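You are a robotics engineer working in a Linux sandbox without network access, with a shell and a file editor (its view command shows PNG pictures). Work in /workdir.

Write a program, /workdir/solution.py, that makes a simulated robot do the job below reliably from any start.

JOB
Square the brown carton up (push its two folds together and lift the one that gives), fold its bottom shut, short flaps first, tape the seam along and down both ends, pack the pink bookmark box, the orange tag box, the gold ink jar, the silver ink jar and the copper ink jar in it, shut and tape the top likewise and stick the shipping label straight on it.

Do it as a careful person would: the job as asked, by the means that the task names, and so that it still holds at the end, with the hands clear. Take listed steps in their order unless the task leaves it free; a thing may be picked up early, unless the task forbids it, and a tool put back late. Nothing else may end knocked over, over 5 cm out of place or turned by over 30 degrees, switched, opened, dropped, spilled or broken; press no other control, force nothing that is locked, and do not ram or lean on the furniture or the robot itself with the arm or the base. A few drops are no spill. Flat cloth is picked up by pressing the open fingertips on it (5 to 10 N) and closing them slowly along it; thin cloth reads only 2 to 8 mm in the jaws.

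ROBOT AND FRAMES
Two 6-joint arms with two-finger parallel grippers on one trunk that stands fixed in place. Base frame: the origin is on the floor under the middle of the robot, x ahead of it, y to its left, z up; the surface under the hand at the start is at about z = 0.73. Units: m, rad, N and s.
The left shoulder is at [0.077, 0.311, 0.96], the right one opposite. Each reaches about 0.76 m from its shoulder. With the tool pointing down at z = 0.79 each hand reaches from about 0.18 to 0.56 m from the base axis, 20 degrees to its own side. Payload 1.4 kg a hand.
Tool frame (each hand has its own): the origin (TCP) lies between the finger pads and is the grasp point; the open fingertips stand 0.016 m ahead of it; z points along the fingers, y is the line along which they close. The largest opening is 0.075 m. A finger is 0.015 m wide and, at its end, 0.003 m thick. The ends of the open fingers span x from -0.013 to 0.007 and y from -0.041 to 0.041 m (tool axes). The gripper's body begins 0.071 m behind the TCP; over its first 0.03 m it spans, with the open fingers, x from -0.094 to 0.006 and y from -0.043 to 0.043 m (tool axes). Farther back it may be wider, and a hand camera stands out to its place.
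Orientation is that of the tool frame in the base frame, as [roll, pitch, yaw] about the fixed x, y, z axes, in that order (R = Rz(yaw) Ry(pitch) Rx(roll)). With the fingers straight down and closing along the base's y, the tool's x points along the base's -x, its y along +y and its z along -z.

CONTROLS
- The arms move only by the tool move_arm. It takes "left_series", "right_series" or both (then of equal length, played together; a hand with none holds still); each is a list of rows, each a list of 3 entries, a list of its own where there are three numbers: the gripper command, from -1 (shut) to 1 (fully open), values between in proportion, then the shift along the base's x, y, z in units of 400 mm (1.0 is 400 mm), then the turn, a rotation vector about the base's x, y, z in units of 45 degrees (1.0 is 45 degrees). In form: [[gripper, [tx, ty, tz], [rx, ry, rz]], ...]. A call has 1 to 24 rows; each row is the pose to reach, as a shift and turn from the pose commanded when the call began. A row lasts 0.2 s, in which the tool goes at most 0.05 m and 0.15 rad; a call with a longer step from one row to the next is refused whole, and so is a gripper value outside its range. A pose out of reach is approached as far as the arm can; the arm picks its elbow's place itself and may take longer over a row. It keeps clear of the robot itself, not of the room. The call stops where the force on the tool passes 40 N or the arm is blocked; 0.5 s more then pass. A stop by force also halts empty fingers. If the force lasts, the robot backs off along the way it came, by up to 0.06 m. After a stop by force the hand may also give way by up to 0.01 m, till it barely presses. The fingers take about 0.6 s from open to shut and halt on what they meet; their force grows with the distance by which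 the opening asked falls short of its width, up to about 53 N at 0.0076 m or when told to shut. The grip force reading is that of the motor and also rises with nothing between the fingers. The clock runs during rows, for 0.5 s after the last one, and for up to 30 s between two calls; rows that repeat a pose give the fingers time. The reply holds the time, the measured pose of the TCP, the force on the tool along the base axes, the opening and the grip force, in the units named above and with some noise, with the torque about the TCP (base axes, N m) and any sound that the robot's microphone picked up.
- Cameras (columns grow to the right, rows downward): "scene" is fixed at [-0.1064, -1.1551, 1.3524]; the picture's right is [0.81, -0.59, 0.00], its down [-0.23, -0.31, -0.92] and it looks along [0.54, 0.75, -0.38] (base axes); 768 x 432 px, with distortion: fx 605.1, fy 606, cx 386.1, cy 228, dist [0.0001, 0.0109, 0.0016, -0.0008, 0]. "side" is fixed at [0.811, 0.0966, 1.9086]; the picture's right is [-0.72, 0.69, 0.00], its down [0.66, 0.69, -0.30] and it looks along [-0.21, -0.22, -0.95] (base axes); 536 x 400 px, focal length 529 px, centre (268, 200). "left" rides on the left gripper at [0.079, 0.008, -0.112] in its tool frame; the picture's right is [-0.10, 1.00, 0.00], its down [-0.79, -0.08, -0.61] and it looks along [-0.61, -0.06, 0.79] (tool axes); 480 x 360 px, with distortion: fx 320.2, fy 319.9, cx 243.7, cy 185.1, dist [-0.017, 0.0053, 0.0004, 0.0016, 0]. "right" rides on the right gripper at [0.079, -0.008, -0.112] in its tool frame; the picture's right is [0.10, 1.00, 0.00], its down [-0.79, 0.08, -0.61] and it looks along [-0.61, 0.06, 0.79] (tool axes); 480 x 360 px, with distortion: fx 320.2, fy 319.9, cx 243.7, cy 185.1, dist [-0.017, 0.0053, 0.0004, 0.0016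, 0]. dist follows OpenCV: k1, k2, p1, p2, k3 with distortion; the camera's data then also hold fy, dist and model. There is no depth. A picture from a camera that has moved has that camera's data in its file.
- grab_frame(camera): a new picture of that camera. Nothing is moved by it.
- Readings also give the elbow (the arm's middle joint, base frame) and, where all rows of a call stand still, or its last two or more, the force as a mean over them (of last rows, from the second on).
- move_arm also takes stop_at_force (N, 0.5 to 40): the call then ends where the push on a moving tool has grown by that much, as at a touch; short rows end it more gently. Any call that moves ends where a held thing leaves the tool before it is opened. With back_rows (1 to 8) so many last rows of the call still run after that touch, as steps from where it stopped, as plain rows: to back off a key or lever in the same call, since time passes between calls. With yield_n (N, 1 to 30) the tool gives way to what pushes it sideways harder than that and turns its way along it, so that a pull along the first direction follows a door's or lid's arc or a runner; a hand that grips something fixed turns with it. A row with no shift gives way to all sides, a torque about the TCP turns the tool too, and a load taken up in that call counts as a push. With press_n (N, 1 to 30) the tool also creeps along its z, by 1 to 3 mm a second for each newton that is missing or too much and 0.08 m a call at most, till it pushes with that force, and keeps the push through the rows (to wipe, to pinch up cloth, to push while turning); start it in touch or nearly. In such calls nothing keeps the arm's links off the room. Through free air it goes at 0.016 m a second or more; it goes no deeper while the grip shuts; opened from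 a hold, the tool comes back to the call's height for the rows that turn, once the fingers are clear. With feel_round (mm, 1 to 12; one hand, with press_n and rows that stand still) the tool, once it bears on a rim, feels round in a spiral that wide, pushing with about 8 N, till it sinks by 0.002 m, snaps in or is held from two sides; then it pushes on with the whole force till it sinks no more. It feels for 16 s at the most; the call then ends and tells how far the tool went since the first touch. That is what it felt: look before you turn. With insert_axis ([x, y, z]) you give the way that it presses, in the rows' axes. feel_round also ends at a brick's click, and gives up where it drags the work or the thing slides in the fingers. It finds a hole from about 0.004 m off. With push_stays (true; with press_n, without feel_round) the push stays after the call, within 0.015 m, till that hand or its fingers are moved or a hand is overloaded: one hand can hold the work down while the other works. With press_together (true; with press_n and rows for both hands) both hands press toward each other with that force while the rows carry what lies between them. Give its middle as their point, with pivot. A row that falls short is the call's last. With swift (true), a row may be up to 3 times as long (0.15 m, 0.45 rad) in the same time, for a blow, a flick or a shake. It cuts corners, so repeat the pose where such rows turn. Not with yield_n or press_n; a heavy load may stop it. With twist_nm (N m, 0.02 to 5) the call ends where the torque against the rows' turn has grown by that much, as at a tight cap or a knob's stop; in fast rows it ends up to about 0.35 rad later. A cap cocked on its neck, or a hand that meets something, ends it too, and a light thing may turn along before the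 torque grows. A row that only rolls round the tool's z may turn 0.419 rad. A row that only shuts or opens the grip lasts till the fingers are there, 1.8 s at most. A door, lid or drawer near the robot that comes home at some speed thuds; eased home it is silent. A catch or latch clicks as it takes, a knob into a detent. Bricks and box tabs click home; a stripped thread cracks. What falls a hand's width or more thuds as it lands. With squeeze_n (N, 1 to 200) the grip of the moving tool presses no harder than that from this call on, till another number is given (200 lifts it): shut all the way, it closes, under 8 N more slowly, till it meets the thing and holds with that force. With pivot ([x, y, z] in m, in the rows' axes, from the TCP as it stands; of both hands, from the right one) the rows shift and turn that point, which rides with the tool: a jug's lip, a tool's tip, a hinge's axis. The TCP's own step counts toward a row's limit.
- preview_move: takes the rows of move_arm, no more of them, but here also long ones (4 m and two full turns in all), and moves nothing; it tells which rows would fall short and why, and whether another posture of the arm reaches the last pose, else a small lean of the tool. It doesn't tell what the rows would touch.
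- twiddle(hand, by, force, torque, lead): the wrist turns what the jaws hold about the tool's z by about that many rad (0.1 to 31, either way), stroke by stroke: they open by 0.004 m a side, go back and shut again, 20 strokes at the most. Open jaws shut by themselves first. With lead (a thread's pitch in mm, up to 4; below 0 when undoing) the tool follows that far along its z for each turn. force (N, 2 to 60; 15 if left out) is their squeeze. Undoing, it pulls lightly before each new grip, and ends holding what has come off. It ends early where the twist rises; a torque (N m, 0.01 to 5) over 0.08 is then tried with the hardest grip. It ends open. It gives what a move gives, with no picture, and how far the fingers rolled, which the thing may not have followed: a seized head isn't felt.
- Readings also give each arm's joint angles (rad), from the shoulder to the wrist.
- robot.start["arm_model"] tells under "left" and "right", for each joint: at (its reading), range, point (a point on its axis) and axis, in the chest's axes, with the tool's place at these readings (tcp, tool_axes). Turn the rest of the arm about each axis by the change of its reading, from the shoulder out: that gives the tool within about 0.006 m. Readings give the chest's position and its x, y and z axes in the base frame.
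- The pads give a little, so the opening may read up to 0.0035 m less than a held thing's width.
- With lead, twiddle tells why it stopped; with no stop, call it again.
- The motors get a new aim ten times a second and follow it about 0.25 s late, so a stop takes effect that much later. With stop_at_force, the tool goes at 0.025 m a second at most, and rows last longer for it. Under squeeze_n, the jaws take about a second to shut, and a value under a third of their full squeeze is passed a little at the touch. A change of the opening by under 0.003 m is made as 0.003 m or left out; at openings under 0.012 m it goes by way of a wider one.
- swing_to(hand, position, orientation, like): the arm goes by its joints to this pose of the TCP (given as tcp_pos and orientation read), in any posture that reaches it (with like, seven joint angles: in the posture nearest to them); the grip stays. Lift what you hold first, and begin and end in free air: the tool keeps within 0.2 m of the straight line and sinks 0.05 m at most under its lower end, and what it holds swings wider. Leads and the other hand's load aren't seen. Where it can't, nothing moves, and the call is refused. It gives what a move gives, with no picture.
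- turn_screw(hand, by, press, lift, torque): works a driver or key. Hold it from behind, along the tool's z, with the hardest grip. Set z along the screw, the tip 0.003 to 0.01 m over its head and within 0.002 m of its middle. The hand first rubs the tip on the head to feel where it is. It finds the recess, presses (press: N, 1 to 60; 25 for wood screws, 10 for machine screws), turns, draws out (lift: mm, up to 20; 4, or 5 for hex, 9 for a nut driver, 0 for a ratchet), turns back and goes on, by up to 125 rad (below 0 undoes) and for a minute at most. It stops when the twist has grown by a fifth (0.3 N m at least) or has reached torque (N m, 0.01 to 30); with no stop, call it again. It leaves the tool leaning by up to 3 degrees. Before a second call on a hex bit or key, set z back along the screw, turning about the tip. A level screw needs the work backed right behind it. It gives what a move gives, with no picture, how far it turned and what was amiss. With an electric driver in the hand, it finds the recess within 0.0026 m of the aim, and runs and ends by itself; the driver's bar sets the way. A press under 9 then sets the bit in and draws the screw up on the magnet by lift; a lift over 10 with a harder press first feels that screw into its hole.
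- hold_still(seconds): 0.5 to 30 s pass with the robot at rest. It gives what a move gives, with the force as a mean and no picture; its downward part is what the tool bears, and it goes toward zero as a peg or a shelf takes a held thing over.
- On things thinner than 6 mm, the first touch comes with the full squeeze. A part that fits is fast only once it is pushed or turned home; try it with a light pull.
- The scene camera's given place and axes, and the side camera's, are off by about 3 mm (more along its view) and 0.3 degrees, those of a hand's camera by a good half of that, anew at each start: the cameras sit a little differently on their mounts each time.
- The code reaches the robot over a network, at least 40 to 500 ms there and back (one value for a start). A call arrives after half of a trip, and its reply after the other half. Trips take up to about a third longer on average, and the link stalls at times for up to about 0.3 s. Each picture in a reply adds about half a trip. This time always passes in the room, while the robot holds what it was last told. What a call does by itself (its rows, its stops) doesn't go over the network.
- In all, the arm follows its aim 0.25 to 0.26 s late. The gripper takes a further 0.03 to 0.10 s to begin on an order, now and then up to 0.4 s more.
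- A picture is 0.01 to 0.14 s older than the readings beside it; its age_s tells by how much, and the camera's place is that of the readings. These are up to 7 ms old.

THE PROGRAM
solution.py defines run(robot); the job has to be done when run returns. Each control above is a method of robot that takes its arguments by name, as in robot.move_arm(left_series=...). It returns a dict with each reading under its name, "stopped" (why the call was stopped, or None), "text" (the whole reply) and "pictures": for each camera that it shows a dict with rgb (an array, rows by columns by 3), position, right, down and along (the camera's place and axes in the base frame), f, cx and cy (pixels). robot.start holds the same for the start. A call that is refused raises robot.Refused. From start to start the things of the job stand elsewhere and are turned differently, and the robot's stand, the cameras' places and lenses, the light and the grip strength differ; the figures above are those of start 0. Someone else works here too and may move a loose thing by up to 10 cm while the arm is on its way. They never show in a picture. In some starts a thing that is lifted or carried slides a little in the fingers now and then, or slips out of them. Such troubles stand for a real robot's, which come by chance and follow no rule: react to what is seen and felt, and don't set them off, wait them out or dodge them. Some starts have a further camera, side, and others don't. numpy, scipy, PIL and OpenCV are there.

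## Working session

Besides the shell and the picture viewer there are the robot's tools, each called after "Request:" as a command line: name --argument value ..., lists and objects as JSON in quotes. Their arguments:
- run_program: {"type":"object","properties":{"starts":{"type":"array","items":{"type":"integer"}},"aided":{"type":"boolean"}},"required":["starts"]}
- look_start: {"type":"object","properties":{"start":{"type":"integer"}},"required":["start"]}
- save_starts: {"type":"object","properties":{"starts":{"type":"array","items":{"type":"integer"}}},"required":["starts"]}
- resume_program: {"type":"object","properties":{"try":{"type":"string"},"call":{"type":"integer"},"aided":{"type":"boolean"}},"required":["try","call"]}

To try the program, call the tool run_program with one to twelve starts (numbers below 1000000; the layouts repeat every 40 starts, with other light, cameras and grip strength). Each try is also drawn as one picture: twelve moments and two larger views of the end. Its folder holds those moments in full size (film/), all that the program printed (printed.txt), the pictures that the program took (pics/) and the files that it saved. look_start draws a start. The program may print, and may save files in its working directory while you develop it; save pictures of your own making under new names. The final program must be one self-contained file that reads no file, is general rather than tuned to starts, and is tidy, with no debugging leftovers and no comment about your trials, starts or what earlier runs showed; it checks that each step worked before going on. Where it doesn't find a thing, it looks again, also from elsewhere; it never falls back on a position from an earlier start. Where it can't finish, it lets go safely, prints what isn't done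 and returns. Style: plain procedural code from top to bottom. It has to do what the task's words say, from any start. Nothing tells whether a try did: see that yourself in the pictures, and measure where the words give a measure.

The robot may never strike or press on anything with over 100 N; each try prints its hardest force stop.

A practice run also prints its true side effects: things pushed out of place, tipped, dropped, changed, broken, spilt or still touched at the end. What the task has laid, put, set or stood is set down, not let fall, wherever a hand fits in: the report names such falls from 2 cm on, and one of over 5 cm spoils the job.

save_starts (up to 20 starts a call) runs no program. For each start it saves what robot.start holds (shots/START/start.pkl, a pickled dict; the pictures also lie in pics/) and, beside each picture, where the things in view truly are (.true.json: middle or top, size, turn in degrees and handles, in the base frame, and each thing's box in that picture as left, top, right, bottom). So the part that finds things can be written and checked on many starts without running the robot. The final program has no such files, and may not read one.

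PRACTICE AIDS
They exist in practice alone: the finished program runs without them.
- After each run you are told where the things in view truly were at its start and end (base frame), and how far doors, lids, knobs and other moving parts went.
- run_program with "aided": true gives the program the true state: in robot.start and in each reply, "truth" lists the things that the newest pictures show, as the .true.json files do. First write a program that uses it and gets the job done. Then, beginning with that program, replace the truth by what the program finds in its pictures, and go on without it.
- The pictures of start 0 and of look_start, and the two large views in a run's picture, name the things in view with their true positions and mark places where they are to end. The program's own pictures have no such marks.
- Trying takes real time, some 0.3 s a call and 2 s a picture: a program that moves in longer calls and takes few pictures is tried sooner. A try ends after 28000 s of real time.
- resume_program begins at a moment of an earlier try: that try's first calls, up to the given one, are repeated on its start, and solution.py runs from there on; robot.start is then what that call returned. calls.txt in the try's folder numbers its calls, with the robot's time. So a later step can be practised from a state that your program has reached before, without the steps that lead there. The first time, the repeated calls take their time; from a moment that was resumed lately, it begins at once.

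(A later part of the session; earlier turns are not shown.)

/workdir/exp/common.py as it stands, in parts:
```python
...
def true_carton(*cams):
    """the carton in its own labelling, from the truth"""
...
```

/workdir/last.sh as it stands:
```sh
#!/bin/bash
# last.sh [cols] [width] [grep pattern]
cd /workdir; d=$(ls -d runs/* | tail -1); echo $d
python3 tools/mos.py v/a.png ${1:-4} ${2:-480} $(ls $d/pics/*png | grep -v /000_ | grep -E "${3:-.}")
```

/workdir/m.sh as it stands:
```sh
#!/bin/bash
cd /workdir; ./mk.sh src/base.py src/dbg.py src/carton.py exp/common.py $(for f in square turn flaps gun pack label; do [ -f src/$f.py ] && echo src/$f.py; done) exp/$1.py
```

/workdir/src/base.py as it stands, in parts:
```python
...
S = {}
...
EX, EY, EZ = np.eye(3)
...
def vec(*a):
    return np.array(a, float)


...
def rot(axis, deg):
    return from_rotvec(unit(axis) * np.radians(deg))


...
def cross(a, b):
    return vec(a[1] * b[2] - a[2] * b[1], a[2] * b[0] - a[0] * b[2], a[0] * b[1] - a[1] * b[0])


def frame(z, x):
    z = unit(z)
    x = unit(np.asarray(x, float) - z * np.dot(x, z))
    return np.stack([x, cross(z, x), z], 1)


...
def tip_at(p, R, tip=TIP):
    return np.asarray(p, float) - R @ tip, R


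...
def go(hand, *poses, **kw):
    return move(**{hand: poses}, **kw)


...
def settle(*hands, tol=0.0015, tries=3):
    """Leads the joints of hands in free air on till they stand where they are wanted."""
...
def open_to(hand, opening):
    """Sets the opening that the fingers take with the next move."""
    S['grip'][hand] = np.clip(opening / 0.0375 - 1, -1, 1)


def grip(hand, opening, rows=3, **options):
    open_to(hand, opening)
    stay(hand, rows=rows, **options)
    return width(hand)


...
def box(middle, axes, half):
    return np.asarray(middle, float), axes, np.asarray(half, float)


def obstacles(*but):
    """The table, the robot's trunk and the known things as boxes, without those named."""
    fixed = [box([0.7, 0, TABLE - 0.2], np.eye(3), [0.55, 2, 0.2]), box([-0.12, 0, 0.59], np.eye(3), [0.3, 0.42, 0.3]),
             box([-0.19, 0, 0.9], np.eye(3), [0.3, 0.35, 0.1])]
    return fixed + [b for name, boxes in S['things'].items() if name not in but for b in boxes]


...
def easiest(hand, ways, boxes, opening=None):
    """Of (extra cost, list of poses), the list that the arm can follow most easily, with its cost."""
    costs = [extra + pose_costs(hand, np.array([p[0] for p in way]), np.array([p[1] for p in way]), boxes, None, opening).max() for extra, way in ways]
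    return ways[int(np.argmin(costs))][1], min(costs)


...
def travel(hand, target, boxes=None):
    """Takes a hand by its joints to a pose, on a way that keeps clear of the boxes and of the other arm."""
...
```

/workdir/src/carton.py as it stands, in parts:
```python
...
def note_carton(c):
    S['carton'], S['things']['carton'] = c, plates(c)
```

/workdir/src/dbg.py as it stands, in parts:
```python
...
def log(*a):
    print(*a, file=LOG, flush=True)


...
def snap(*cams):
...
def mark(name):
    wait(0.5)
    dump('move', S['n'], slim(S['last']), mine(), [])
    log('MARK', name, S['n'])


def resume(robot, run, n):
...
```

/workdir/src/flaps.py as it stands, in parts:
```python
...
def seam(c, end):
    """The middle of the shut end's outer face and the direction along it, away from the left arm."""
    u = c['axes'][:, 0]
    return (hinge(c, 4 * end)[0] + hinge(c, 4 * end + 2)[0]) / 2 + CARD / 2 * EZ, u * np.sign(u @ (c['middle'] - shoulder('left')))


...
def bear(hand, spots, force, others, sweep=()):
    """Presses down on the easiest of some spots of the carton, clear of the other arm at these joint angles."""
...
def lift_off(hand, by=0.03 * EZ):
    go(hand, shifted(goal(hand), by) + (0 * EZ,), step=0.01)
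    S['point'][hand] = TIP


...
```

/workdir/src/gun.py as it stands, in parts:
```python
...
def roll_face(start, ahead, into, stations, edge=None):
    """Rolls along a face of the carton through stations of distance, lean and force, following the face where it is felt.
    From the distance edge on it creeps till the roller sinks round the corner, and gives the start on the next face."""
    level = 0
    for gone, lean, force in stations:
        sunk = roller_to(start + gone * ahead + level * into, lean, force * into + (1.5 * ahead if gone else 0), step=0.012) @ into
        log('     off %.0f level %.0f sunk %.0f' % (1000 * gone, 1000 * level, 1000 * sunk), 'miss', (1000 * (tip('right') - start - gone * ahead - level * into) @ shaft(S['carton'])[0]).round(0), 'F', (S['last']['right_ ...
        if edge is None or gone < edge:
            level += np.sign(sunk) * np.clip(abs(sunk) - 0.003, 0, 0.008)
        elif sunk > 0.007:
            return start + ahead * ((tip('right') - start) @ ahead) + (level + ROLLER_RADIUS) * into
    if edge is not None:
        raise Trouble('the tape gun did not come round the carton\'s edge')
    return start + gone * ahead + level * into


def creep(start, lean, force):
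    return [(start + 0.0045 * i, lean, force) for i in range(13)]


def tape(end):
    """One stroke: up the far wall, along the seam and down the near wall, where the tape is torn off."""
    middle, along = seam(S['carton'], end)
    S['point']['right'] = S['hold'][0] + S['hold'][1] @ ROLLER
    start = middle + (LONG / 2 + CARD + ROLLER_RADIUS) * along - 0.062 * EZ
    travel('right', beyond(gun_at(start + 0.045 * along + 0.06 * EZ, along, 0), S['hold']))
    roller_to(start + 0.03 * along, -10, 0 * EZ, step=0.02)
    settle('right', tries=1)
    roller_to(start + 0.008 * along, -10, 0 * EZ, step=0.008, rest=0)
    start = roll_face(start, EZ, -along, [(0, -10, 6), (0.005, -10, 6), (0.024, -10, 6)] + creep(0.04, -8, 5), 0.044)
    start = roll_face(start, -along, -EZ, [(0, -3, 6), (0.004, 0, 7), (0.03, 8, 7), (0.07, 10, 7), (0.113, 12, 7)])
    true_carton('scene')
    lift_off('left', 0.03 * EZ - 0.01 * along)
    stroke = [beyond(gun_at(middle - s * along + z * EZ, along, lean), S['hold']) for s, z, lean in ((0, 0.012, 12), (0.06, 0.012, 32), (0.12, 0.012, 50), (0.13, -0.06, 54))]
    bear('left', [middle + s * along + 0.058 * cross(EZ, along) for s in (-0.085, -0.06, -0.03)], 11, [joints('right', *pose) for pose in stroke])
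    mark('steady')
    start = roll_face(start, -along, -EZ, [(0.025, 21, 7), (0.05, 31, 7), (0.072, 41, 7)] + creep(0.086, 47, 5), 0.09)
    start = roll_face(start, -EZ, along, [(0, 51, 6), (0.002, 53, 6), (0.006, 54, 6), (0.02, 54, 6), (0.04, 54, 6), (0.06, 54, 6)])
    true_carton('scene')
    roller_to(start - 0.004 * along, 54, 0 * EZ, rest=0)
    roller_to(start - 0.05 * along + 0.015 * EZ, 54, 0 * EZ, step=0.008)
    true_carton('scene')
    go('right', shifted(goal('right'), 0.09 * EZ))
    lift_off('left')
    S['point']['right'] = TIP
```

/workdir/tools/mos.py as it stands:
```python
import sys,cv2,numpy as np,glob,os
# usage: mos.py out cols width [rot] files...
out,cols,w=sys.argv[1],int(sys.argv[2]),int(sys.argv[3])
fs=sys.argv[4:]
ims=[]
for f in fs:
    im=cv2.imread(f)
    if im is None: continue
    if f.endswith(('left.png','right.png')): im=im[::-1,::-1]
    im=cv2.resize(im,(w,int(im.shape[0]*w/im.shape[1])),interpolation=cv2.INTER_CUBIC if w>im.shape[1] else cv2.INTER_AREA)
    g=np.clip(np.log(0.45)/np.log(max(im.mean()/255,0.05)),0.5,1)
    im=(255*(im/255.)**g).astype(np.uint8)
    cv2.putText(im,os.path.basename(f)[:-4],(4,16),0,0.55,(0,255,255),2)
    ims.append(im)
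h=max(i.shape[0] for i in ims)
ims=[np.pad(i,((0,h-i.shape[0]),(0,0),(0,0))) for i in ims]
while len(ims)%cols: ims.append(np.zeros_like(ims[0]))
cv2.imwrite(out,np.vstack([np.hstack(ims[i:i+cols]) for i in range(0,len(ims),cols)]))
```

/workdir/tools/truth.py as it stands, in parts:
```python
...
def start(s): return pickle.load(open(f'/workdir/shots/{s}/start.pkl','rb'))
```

Request:
resume_program --try "067_start37" --call 697 --aided true

```text
start 37: the program ran to its end; ended at 998 s after 18 calls; force stops 0; side effects: none; picture: runs/068_start37/film.png
truly, at the start (base frame, m): brown carton middle [0.46, -0.155, 0.732], turned -90.0 degrees; pink bookmark box middle [0.385, 0.105, 0.746], turned -90.0 degrees; brown carton inside top [0.415, -0.155, 0.808], turned -90.0 degrees; orange tag box middle [0.47, 0.105, 0.75], turned -90.0 degrees; gold ink jar middle [0.548, 0.169, 0.754], turned -90.0 degrees; silver ink jar middle [0.548, 0.105, 0.754], turned -90.0 degrees; copper ink jar middle [0.548, 0.041, 0.754], turned -90.0 degrees; shipping label middle [0.677, 0.04, 0.805], turned -90.0 degrees; brown carton left bottom flap middle [0.375, -0.12, 0.738], turned to 0.0 degrees (shut 90.0, open 0.0); brown carton front bottom flap middle [0.371, -0.155, 0.732], turned to 0.0 degrees (shut 90.0, open 0.0); brown carton left wall middle [0.46, -0.12, 0.738], turned to 2.0 degrees (shut 90.0, open 0.0); brown carton back bottom flap middle [0.371, -0.305, 0.741], turned to 0.0 degrees (shut 90.0, open 0.0); brown carton right bottom flap middle [0.375, -0.34, 0.734], turned to -0.0 degrees (shut 90.0, open 0.0); brown carton back wall middle [0.46, -0.305, 0.741], turned to 178.0 degrees (shut 90.0, open 0.0); brown carton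 left top flap middle [0.545, -0.12, 0.738], turned to 0.0 degrees (shut 90.0, open 0.0); brown carton right wall middle [0.46, -0.34, 0.734], turned to 2.0 degrees (shut 90.0, open 0.0)
truly, at the end (base frame, m): brown carton middle [0.502, -0.113, 0.782], turned -46.0 degrees; shipping label middle [0.677, 0.04, 0.805], turned -90.0 degrees; label feeder middle [0.71, 0.04, 0.767], turned -90.0 degrees; order tray middle [0.465, 0.105, 0.735], turned -90.0 degrees; brown carton front top flap middle [0.475, -0.14, 0.833], turned to 90.3 degrees (shut 90.0, open 0.0); brown carton left top flap middle [0.399, -0.116, 0.828], turned to 92.1 degrees (shut 90.0, open 0.0); brown carton left wall middle [0.371, -0.089, 0.782], turned to 87.4 degrees (shut 90.0, open 0.0); brown carton right top flap middle [0.5, -0.223, 0.829], turned to 90.0 degrees (shut 90.0, open 0.0); brown carton back top flap middle [0.424, -0.199, 0.833], turned to 90.2 degrees (shut 90.0, open 0.0); brown carton right wall middle [0.527, -0.249, 0.782], turned to 87.4 degrees (shut 90.0, open 0.0); red tape gun middle [0.442, -0.598, 0.759], turned 44.0 degrees; brown carton back wall middle [0.397, -0.225, 0.782], turned to 92.6 degrees (shut 90.0, open 0.0); brown carton back bottom flap middle [0.424, -0.199, 0.732], turned to 90.0 degrees (shut 90.0, open 0.0); orange t-shirt middle [0.701, 0.353, 0.766], its own corners (two of the hem, then the upper outer ends) [[0.705, 0.274, 0.735], [0.697, 0.346, 0.735], [0.799, 0.403, 0.735], [0.624, 0.299, 0.735]], the middle of its top edge [0.723, 0.437, 0.739], 21% lying open; shirt basket middle [0.71, 0.35, 0.772], turned 0.0 degrees; carton leaflet middle [0.89, -0.31, 0.863], turned -90.0 degrees
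truly, parts that move: brown carton left bottom flap turns from 90 (shut) to 0 (open) degrees: 0 at the start, 0 to 89.7 on the way, 89.7 at the end; brown carton front bottom flap turns from 90 (shut) to 0 (open) degrees: 0 at the start, 0 to 0 on the way, 0 at the end; brown carton left wall turns from 90 (shut) to 0 (open) degrees: 2 at the start, 2 to 87.4 on the way, 87.4 at the end; brown carton back bottom flap turns from 90 (shut) to 0 (open) degrees: 0 at the start, 0 to 90.1 on the way, 90 at the end; brown carton right bottom flap turns from 90 (shut) to 0 (open) degrees: -0 at the start, -0 to -0 on the way, -0 at the end; brown carton back wall turns from 90 (shut) to 0 (open) degrees: 178 at the start, 92.6 to 178 on the way, 92.6 at the end; brown carton left top flap turns from 90 (shut) to 0 (open) degrees: 0 at the start, 0 to 92.1 on the way, 92.1 at the end; brown carton right wall turns from 90 (shut) to 0 (open) degrees: 2 at the start, 2 to 87.4 on the way, 87.4 at the end
```

```bash
cd /workdir && tail -1 runs/068_start37/log.txt | cut -c1-1200; ./last.sh 2 700
```

```text
[{'name': 'shipping label', 'centre': [0.677, 0.04, 0.805], 'size': [0.076, 0.1, 0.0], 'yaw': -90.0, 'tilt': 0, 'foot_top_z': [0.804, 0.806]}, {'name': 'label feeder', 'centre': [0.71, 0.04, 0.767], 'size': [0.12, 0.118, 0.075], 'yaw': -90.0, 'tilt': 0, 'foot_top_z': [0.73, 0.805]}]
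runs/068_start37
```

View /workdir/v/a.png

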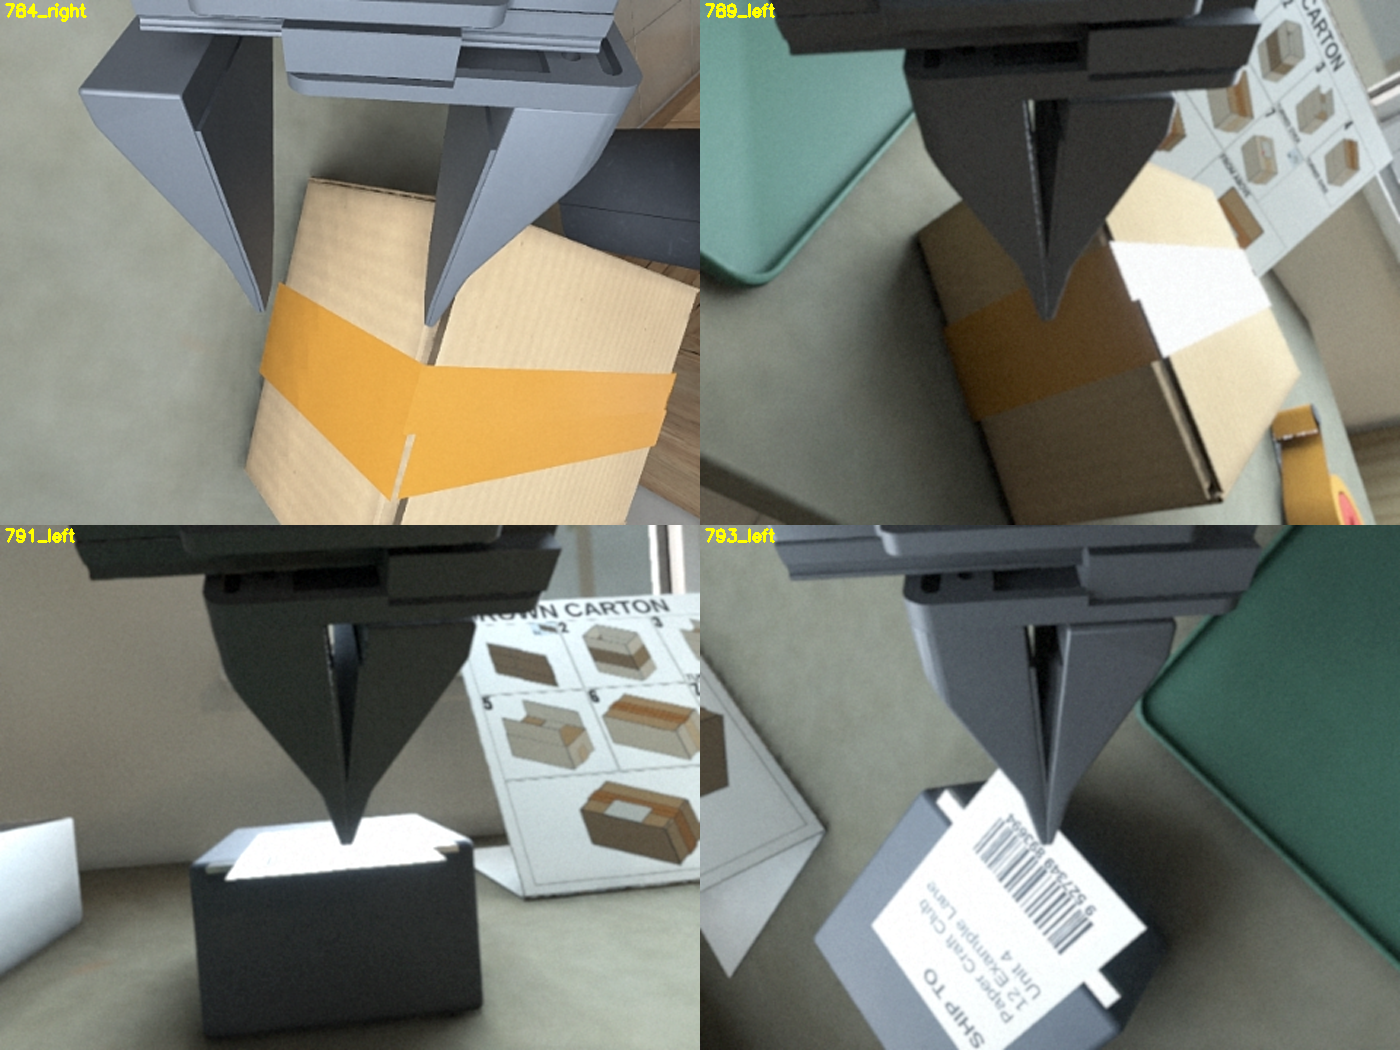

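```bash
cd /workdir && python3 - <<'E'
s=open('src/gun.py').read()
s=s.replace("force * into + (1.5 * ahead if gone else 0)","force * into")
s=s.replace("along - 0.062 * EZ","along - 0.055 * EZ")
s=s.replace("[(0, -10, 6), (0.005, -10, 6), (0.024, -10, 6)] + creep(0.04, -8, 5), 0.044)","[(0, -10, 5), (0.018, -10, 5), (0.034, -10, 5)] + creep(0.041, -8, 2.5), 0.04)")
s=s.replace("[(0, -3, 6), (0.004, 0, 7), (0.03, 8, 7), (0.07, 10, 7), (0.113, 12, 7)]","[(0, -3, 5), (0.004, 0, 8), (0.03, 8, 8), (0.07, 10, 8), (0.113, 12, 8)]")
s=s.replace("[(0.025, 21, 7), (0.05, 31, 7), (0.072, 41, 7)] + creep(0.086, 47, 5), 0.09)","[(0.03, 23, 8), (0.06, 35, 8), (0.085, 45, 7)] + creep(0.094, 47, 4), 0.096)")
s=s.replace("[(0, 51, 6), (0.002, 53, 6), (0.006, 54, 6), (0.02, 54, 6), (0.04, 54, 6), (0.06, 54, 6)]","[(0, 51, 6), (0.003, 54, 6), (0.015, 54, 6), (0.032, 54, 6), (0.048, 54, 6)]")
open('src/gun.py','w').write(s)
E
cat > src/label.py <<'E'


# ---------------------------------------------------------------- the label

LABEL, BITE = vec(0.1, 0.076, 0), 0.015


def note_label(place, axes):
    """The label's x runs along it, into the feeder."""
    S['label'] = place, axes
    S['things']['feeder'] = [box(place + axes @ vec(0.033, 0, -0.0375), axes, [0.059, 0.06, 0.0375])]


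def label_hold(place, axes, hold, tilt, by=(0, 0, 0)):
    """The tool's pose on the near end of a label that lies at a place."""
    return tip_at(place + axes @ (vec(BITE - LABEL[0] / 2, 0, 0) + by), axes @ rot(EY, tilt) @ hold)


def label_berth():
    middle, along = seam(S['carton'], 1)
    across = cross(EZ, along)
    return middle + 0.028 * across, np.stack([along, across, EZ], 1)


def stick_label():
    holds = [rot(EZ, yaw) @ frame(EX, side * EY) for yaw in range(-30, 31, 10) for side in (-1, 1)]
    ways = [(abs(hold[1, 2]), [label_hold(*S['label'], hold, 12, (back, 0, 0)) + (hold,) for back in (-0.05, -0.004)]
             + [label_hold(*label_berth(), hold, tilt, (0, 0, up)) + (hold,) for tilt, up in ((12, 0.06), (25, 0.008))]) for hold in holds]
    way, cost = easiest('left', ways, obstacles(), 0.01)
    hold = way[0][2]
    log('label', cost, hold[:, 2], hold[:, 0])
    open_to('left', 0.03)
    travel('left', way[0][:2])
    settle('left')
    go('left', label_hold(*S['label'], hold, 12), step=0.01)
    settle('left', tries=2)
    snap('left', 'scene')
    grip('left', 0, rows=4, squeeze_n=200)
    go('left', *[label_hold(*S['label'], hold, 12, by) for by in ((-0.02, 0, 0.004), (-0.06, 0, 0.015))], step=0.006)
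    snap('left', 'scene')
    go('left', label_hold(*S['label'], hold, 12, (-0.11, 0, 0.05)), step=0.012)
    snap('left', 'scene')
    mark('taken')
    S['held']['left'] = np.array([[x, 0, z, 0.02] for x in (-0.02, 0.02) for z in (0.04, 0.085)])
    berth = label_berth()
    travel('left', label_hold(*berth, hold, 12, (0, 0, 0.08)))
    settle('left')
    snap('left', 'scene')
    mark('over')
    for tilt, by in ((12, (0.004, 0, 0.045)), (12, (0.003, 0, 0.025)), (18, (0.001, 0, 0.012)), (25, (0, 0, 0.004))):
        go('left', label_hold(*berth, hold, tilt, by), step=0.006)
        snap('scene')
    S['held']['left'] = np.zeros((0, 4))
    settle('left', tries=1)
    snap('left')
    bear('right', [berth[0] + 0.02 * berth[1][:, 0]], 6, [S['want']['left']])
    snap('scene')
    mark('laid')
    open_to('left', 0.012)
    go('left', label_hold(*berth, hold, 25, (0, 0, 0.009)), rest=3)
    snap('left', 'scene')
    go('left', label_hold(*berth, hold, 25, (-0.05, 0, 0.01)), step=0.005)
    snap('left', 'scene')
    lift_off('right')
    snap('left', 'scene')
E
cat > exp/a10.py <<'E'

def run(robot):
    resume(robot, '068_start37', 712)
    note_carton(true_carton('scene'))
    note_label(vec(.677, .04, .805), np.eye(3))
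    stick_label()
    mark('end')
E
tail -3 runs/068_start37/calls.txt; grep -n '#71' runs/068_start37/log.txt | cut -c1-40; ./m.sh a10;  W=0.022 python3 tools/dry.py 068_start37 712 2>&1| tail -1; grep -vE '^  #' /tmp/dry/log.txt | cut -c1-200
```

```text
713 992.4 s grab_frame
714 997.7 s move_arm
715 997.8 s grab_frame
20:  #710 l [342. -55. 826.] e [ -4.   0
23:  #712 l [617.  41. 821.] e [  2.   1
26:  #714 l [623.  39. 824.] e [ -1.   7
dry ok 50 calls 1034 s
resumed 068_start37 712 992.3
label 0.4028162450869701 [ 0.9848 -0.1736  0.    ] [0.1736 0.9848 0.    ]
travel left 0.003 [0.038 0.033]
MARK taken 729
travel left 0.005 [0.015 0.045]
MARK over 736
bear 0.0006924131056142234 [ 0.17 -0.   -0.98] [-0.17  0.98 -0.03]
travel right 0.003 [0.135 0.028]
MARK laid 752
MARK end 762
```

Request:
resume_program --try "068_start37" --call 712 --aided true

```text
start 37: the program ran to its end; ended at 1040 s after 49 calls; force stops 0; side effects: carton front top is still touched; picture: runs/069_start37/film.png
truly, at the start (base frame, m): brown carton middle [0.46, -0.155, 0.732], turned -90.0 degrees; pink bookmark box middle [0.385, 0.105, 0.746], turned -90.0 degrees; brown carton inside top [0.415, -0.155, 0.808], turned -90.0 degrees; orange tag box middle [0.47, 0.105, 0.75], turned -90.0 degrees; gold ink jar middle [0.548, 0.169, 0.754], turned -90.0 degrees; silver ink jar middle [0.548, 0.105, 0.754], turned -90.0 degrees; copper ink jar middle [0.548, 0.041, 0.754], turned -90.0 degrees; shipping label middle [0.677, 0.04, 0.805], turned -90.0 degrees; brown carton left bottom flap middle [0.375, -0.12, 0.738], turned to 0.0 degrees (shut 90.0, open 0.0); brown carton front bottom flap middle [0.371, -0.155, 0.732], turned to 0.0 degrees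 (shut 90.0, open 0.0); brown carton left wall middle [0.46, -0.12, 0.738], turned to 2.0 degrees (shut 90.0, open 0.0); brown carton back bottom flap middle [0.371, -0.305, 0.741], turned to 0.0 degrees (shut 90.0, open 0.0); brown carton right bottom flap middle [0.375, -0.34, 0.734], turned to -0.0 degrees (shut 90.0, open 0.0); brown carton back wall middle [0.46, -0.305, 0.741], turned to 178.0 degrees (shut 90.0, open 0.0); brown carton left top flap middle [0.545, -0.12, 0.738], turned to 0.0 degrees (shut 90.0, open 0.0); brown carton right wall middle [0.46, -0.34, 0.734], turned to 2.0 degrees (shut 90.0, open 0.0)
truly, at the end (base frame, m): brown carton middle [0.501, -0.112, 0.782], turned -46.0 degrees; pink bookmark box middle [0.485, -0.156, 0.749], turned 138.0 degrees; shipping label middle [0.476, -0.149, 0.835], turned -136.0 degrees; brown carton left top flap middle [0.398, -0.114, 0.828], turned to 92.0 degrees (shut 90.0, open 0.0); brown carton front top flap middle [0.473, -0.139, 0.833], turned to 90.2 degrees (shut 90.0, open 0.0); brown carton back top flap middle [0.423, -0.198, 0.833], turned to 90.0 degrees (shut 90.0, open 0.0); brown carton left wall middle [0.37, -0.088, 0.782], turned to 87.4 degrees (shut 90.0, open 0.0); brown carton right top flap middle [0.499, -0.222, 0.829], turned to 89.9 degrees (shut 90.0, open 0.0); brown carton left bottom flap middle [0.398, -0.114, 0.735], turned to 89.7 degrees (shut 90.0, open 0.0); brown carton right wall middle [0.526, -0.248, 0.782], turned to 87.4 degrees (shut 90.0, open 0.0); brown carton back wall middle [0.396, -0.224, 0.782], turned to 92.6 degrees (shut 90.0, open 0.0); brown carton back bottom flap middle [0.423, -0.198, 0.732], turned to 90.0 degrees (shut 90.0, open 0.0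); order tray middle [0.465, 0.105, 0.735], turned -90.0 degrees; label feeder middle [0.71, 0.04, 0.767], turned -90.0 degrees; red tape gun middle [0.442, -0.598, 0.759], turned 44.0 degrees; carton leaflet middle [0.89, -0.31, 0.863], turned -90.0 degrees
truly, parts that move: brown carton left bottom flap turns from 90 (shut) to 0 (open) degrees: 0 at the start, 0 to 89.7 on the way, 89.7 at the end; brown carton front bottom flap turns from 90 (shut) to 0 (open) degrees: 0 at the start, 0 to 90 on the way, 90 at the end; brown carton left wall turns from 90 (shut) to 0 (open) degrees: 2 at the start, 2 to 87.4 on the way, 87.4 at the end; brown carton back bottom flap turns from 90 (shut) to 0 (open) degrees: 0 at the start, 0 to 90 on the way, 90 at the end; brown carton right bottom flap turns from 90 (shut) to 0 (open) degrees: -0 at the start, -0 to -0 on the way, -0 at the end; brown carton back wall turns from 90 (shut) to 0 (open) degrees: 178 at the start, 92.6 to 178 on the way, 92.6 at the end; brown carton left top flap turns from 90 (shut) to 0 (open) degrees: 0 at the start, 0 to 92.1 on the way, 92 at the end; brown carton right wall turns from 90 (shut) to 0 (open) degrees: 2 at the start, 2 to 87.4 on the way, 87.4 at the end
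```

```bash
cd /workdir && cut -c1-110 runs/069_start37/log.txt | grep -v travel; python3 - <<'E'
from PIL import Image, ImageDraw
import glob
f=sorted(glob.glob('/workdir/runs/069_start37/pics/*.png'))
f=[x for x in f if int(x.split('/')[-1].split('_')[0])>0][-22:]
W=Image.new('RGB',(1500,1000))
n=0
for x in f:
    im=Image.open(x)
    if 'scene' in x: im=im.crop((220,140,480,335)).resize((300,225))
    else: im=im.resize((300,225))
    if 'side' in x: continue
    ImageDraw.Draw(im).text((2,2),x.split('/')[-1][:-4],fill='yellow')
    W.paste(im,(300*(n%5),225*(n//5))); n+=1
W.crop((0,0,1500,225*((n+4)//5))).save('/workdir/v/a.png')
E
```

```text
resumed 068_start37 712 992.3
   > #713 carton [ 449. -169.  782.] u [-0.7   0.72  0.  ] w [0. 0. 1.] open 87 [90. 90. 90. 90. 90. 92. 90. 9
label 0.4028162450869701 [ 0.9848 -0.1736  0.    ] [0.1736 0.9848 0.    ]
  #714 l [589.  43. 789.] e [ -3.   3. -16.] F [ 0. -0.  1.] w30.0/0 
  #715 l [592.  42. 793.] e [ -0.   2. -12.] F [ 0.  1. -2.] w30.0/0 
  #716 l [593.  40. 804.] e [ 1. -0. -1.] F [ 2. -1. -3.] w30.0/0 
  #717 l [645.  36. 813.] e [ 3. -4.  8.] F [-4.  2.  2.] w30.0/0 
  #718 l [641.  39. 805.] e [-1. -1.  0.] F [-0. -0.  1.] w30.0/0 
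  #721 l [642.  39. 809.] e [-0. -1.  4.] F [ 2. -2.  2.] w0.2/59 
  #722 l [579.  44. 800.] e [ -3.   4. -20.] F [ 3. -1. -3.] w0.2/59 
  #725 l [530.  44. 837.] e [ -2.   4. -18.] F [ 3. -1. -2.] w0.2/59 
MARK taken 728
  #729 l [ 442. -124.  904.] e [ -3.   0. -11.] F [-2.  3.  2.] w0.2/59 
  #730 l [ 444. -124.  903.] e [ -1.   1. -12.] F [-0.  0. -3.] w0.2/58 
  #731 l [ 446. -123.  911.] e [ 1.  1. -4.] F [ 1. -0. -2.] w0.2/59 
  #732 l [ 445. -124.  915.] e [0. 0. 0.] F [ 1.  1. -2.] w0.2/59 
MARK over 735
  #736 l [ 449. -129.  883.] e [ 1. -2.  3.] F [-1.  2.  2.] w0.2/59 
  #738 l [ 449. -130.  861.] e [ 2. -3.  1.] F [-1.  1.  3.] w0.2/59 
  #740 l [ 447. -129.  844.] e [ 1. -3. -3.] F [ 0. -0. -3.] w0.2/59 
  #742 l [ 449. -129.  845.] e [ 4. -5.  6.] F [-3.  2. -0.] w0.2/59 
  #744 l [ 447. -128.  845.] e [ 2. -4.  6.] F [ 2. -4. -1.] w0.2/59 
bear 0.0006924131056142234 [ 0.17 -0.   -0.98] [-0.17  0.98 -0.03]
  #746 r [ 485. -163.  868.] e [ 1.  1. -3.] F [-4. -0. -1.] w0.0/44 
  #747 r [ 482. -164.  869.] e [-1.  0. -1.] F [-2. -0. -1.] w0.0/45 
  #748 r [ 482. -163.  842.] e [-1.  0.  3.] F [0. 1. 1.] w0.0/45 
  #749 r [ 480. -164.  833.] e [-4. -0. -3.] F [ 0. -1.  9.] w0.0/45 
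MARK laid 751
  #752 l [ 445. -126.  845.] e [ 0. -2.  1.] F [ 2. -1. -0.] w12.2/0 
  #755 l [414. -90. 845.] e [ 4. -1.  0.] F [ 3. -2. -1.] w12.2/0 
  #758 r [ 479. -164.  862.] e [-5. -0. -4.] F [-0.  0. -2.] w0.0/44 
MARK end 761
```

View /workdir/v/a.png

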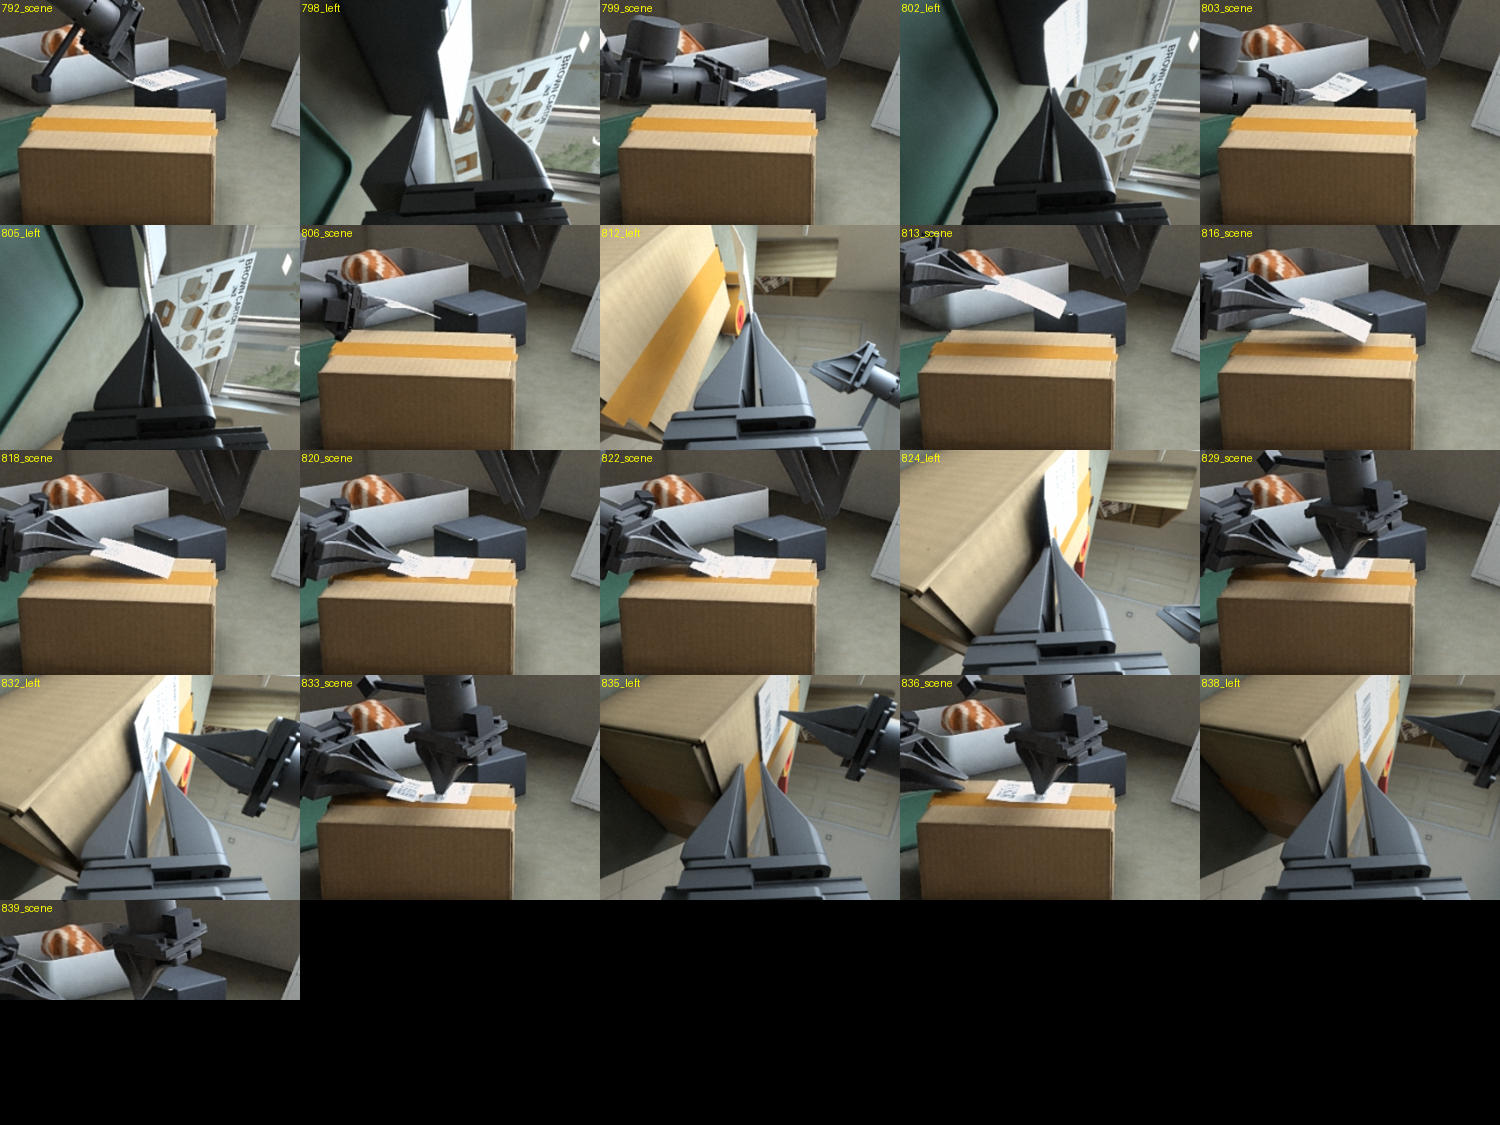

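```bash
cd /workdir && python3 - <<'E'
import pickle, numpy as np, cv2
ims=[]
for s in range(40):
    d=pickle.load(open('shots/%d/start.pkl'%s,'rb'))
    im=cv2.resize(d['pictures']['scene']['rgb'][...,::-1],(320,180),interpolation=cv2.INTER_AREA)
    cv2.putText(im,'%d%s'%(s,'s' if 'side' in d['pictures'] else ''),(3,14),0,.5,(0,255,255),1); ims.append(im)
cv2.imwrite('v/a.png',np.vstack([np.hstack(ims[i:i+5]) for i in range(0,40,5)]))
E
cat tools/geo.py | head -40; cat tools/cal1.py | head -70
```

```text
import numpy as np, cv2
def project(cam,P):
    P=np.atleast_2d(np.asarray(P,float))-cam['position']
    x=P@cam['right'];y=P@cam['down'];z=P@cam['along']
    a=x/z;b=y/z
    if 'dist' in cam:
        k1,k2,p1,p2,k3=cam['dist']; r=a*a+b*b; g=1+k1*r+k2*r*r+k3*r**3
        a,b=a*g+2*p1*a*b+p2*(r+2*a*a), b*g+p1*(r+2*b*b)+2*p2*a*b
    return np.stack([cam['f']*a+cam['cx'],cam.get('fy',cam['f'])*b+cam['cy']],-1),z
def ortho(cam,x0,x1,y0,y1,z,res):
    xs=np.arange(x1,x0,-res); ys=np.arange(y1,y0,-res)
    X,Y=np.meshgrid(xs,ys,indexing='ij')
    uv,d=project(cam,np.stack([X.ravel(),Y.ravel(),np.full(X.size,z)],1))
    uv[d<0.02]=-1e4
    m=uv.reshape(X.shape+(2,)).astype(np.float32)
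    return cv2.remap(cam['rgb'],m[...,0],m[...,1],cv2.INTER_CUBIC)
def ray(cam,u,v):
    K=np.array([[cam['f'],0,cam['cx']],[0,cam.get('fy',cam['f']),cam['cy']],[0,0,1.]])
    p=cv2.undistortPoints(np.array([[[u,v]]],float),K,np.array(cam.get('dist',np.zeros(5)),float))[0,0]
    d=p[0]*np.array(cam['right'])+p[1]*np.array(cam['down'])+np.array(cam['along'])
    return d/np.linalg.norm(d)
def on_z(cam,u,v,z):
    d=ray(cam,u,v); p=np.array(cam['position']); return p+d*(z-p[2])/d[2]
exec(open('/workdir/tools/t.py').read())
def flat_edges(g):
    # g: long flap outer, short flap outer, slot half, left end, right end, flap inset ; canonical layout 37
    lo,so,sl,le,re,ins,mid=g
    x0=0.46; yA=-0.045+le; yD=-0.195+mid; yC=-0.415-re
    zA,zD=0.7372,0.7425
    E=[]
    for s in (-1,1):
        E+=[([x0+s*lo,yD-sl,zD],[x0+s*lo,yC+ins,zD],[s,0,0]),([x0+s*so,yD+sl,zD],[x0+s*so,yA-ins,zA],[s,0,0]),
            ([x0+s*lo,yC+ins,zD],[x0+s*.055,yC+ins,zD],[0,-1,0]),([x0+s*so,yA-ins,zA],[x0+s*.055,yA-ins,zA],[0,1,0]),
            ([x0+s*lo,yD-sl,zD],[x0+s*.055,yD-sl,zD],[0,1,0]),([x0+s*so,yD+sl,zD],[x0+s*.055,yD+sl,zD],[0,-1,0])]
    P=[];T=[];N=[]
    for a,b,n in E:
        a=np.array(a);b=np.array(b); k=max(6,int(round(np.linalg.norm(b-a)/0.006/4))*4) if False else (24 if n[0] else 10)
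        t=np.linspace(.06,.94,k)[:,None]; P.append(a+(b-a)*t); T.append(np.tile(unit(b-a),(k,1))); N.append(np.tile(n,(k,1)))
    return np.concatenate(P),np.concatenate(T),np.concatenate(N).astype(float)
def moved(cam,x):
    R=from_rotvec(x[3:6]); c=dict(cam)
    for k in ('right','down','along'): c[k]=R@cam[k]
    c['position']=cam['position']+x[:3]; return c
HM=np.zeros((360,480),np.uint8)
cv2.fillPoly(HM,[np.array([[243,128],[270,170],[345,255],[350,290],[440,300],[440,360],[45,360],[45,305],[135,290],[140,255],[215,170]])],1)
def tan(im):
    im=cv2.GaussianBlur(im.astype(np.float32),(0,0),1)+8
    r,g,b=im[...,0],im[...,1],im[...,2]
    return np.log(r/b),np.log(r/g),g
def fit(cam,g):
    P,T,N=flat_edges(g)
    a,b,l=tan(cam['rgb'])
    uv,z=project(cam,[[0.46,-0.23,0.74]])
    ys,xs=np.mgrid[:360,:480]
    Q=np.stack(np.meshgrid(np.linspace(.38,.54,8),np.linspace(-.37,-.09,12),[.74]),-1).reshape(-1,3)
    uv,z=project(cam,Q); ok=(uv[:,0]>0)&(uv[:,0]<479)&(uv[:,1]>0)&(uv[:,1]<359)
    u=uv[ok].astype(int); u=u[HM[u[:,1],u[:,0]]==0]
    ma,mb,ml=[np.median(c[u[:,1],u[:,0]]) for c in (a,b,l)]
    m=np.exp(-((a-ma)/0.15)**2-((b-mb)/0.07)**2)*(l>ml*.5)
    m=cv2.GaussianBlur(m.astype(np.float32),(0,0),1.5)
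    def samp(img,uv): return map_coordinates(img,[uv[...,1],uv[...,0]],order=1,mode='constant')
    vis=(1-HM).astype(np.float32); vis[:2]=vis[-2:]=0; vis[:,:2]=vis[:,-2:]=0
    outer=np.ones(len(P),bool); outer[np.abs(P[:,1]+.195)<.006]=False
    x=np.zeros(6); B=np.stack([cam['right'],cam['down'],cam['along']],1)
    best=(-1,)
    for rz in np.radians(np.arange(-8,9,2)):
        c=moved(cam,np.r_[0,0,0,B[:,2]*rz])
        for rx in np.radians(np.arange(-10,11,1.)):
          for ry in np.radians(np.arange(-10,11,1.)):
            w=B@[rx,ry,rz]; c=moved(cam,np.r_[0,0,0,w])
            uv,_=project(c,np.concatenate([(P-N*.012)[outer][::2],(P+N*.012)[outer][::2]])); v=samp(m,uv).reshape(2,-1); vv=samp(vis,uv).reshape(2,-1).min(0)
            sc=((v[0]-v[1]-0.3)*vv).sum()
            if sc>best[0]: best=(sc,w)
    x[3:]=best[1]
    L=np.log(cv2.GaussianBlur(cam['rgb'].astype(np.float32),(0,0),0.7)[...,0]+8)
    for wpx in (16,10,6,3,2,2):
        c=moved(cam,x); uv,z=project(c,P); t=project(c,P+T*.001)[0]-uv; t/=np.linalg.norm(t,axis=1)[:,None]
        n=np.stack([-t[:,1],t[:,0]],1); n*=np.sign(((project(c,P+N*.001)[0]-uv)*n).sum(1))[:,None]
        s=np.arange(-wpx,wpx+.1,.25); pts=uv[:,None]+s[None,:,None]*n[:,None]
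        img=m if wpx>3 else cv2.GaussianBlur(cam['rgb'][...,0].astype(np.float32),(0,0),0.7)/255*2
        gr=samp(img,pts-n[:,None])-samp(img,pts+n[:,None]); ok=(samp(vis,pts).min(1)>.99)&(gr.max(1)>.08)
        if wpx>6: ok&=outer
        e=uv+s[gr.argmax(1)][:,None]*n
        f=lambda x: np.r_[((project(moved(cam,x),P[ok])[0]-e[ok])*n[ok]).sum(1),x[:3]/0.03]
        r=least_squares(f,x,loss='cauchy',f_scale=max(.4,wpx/6)); x=r.x
    cov=np.linalg.inv(r.jac.T@r.jac)*.25
    return x,ok,e,n,np.median(np.abs(r.fun)),np.sqrt(np.diag(cov))
if __name__=='__main__':
    g=np.array([.1255,.1225,.003,.002,.002,.004,0]); out=[]
    for d in sys.argv[1:]:
        for r in recs(d):
            if r[0]=='snap' and r[2] in('left','right'):
                try: x,ok,e,n,res,sd=fit(r[3],g)
```

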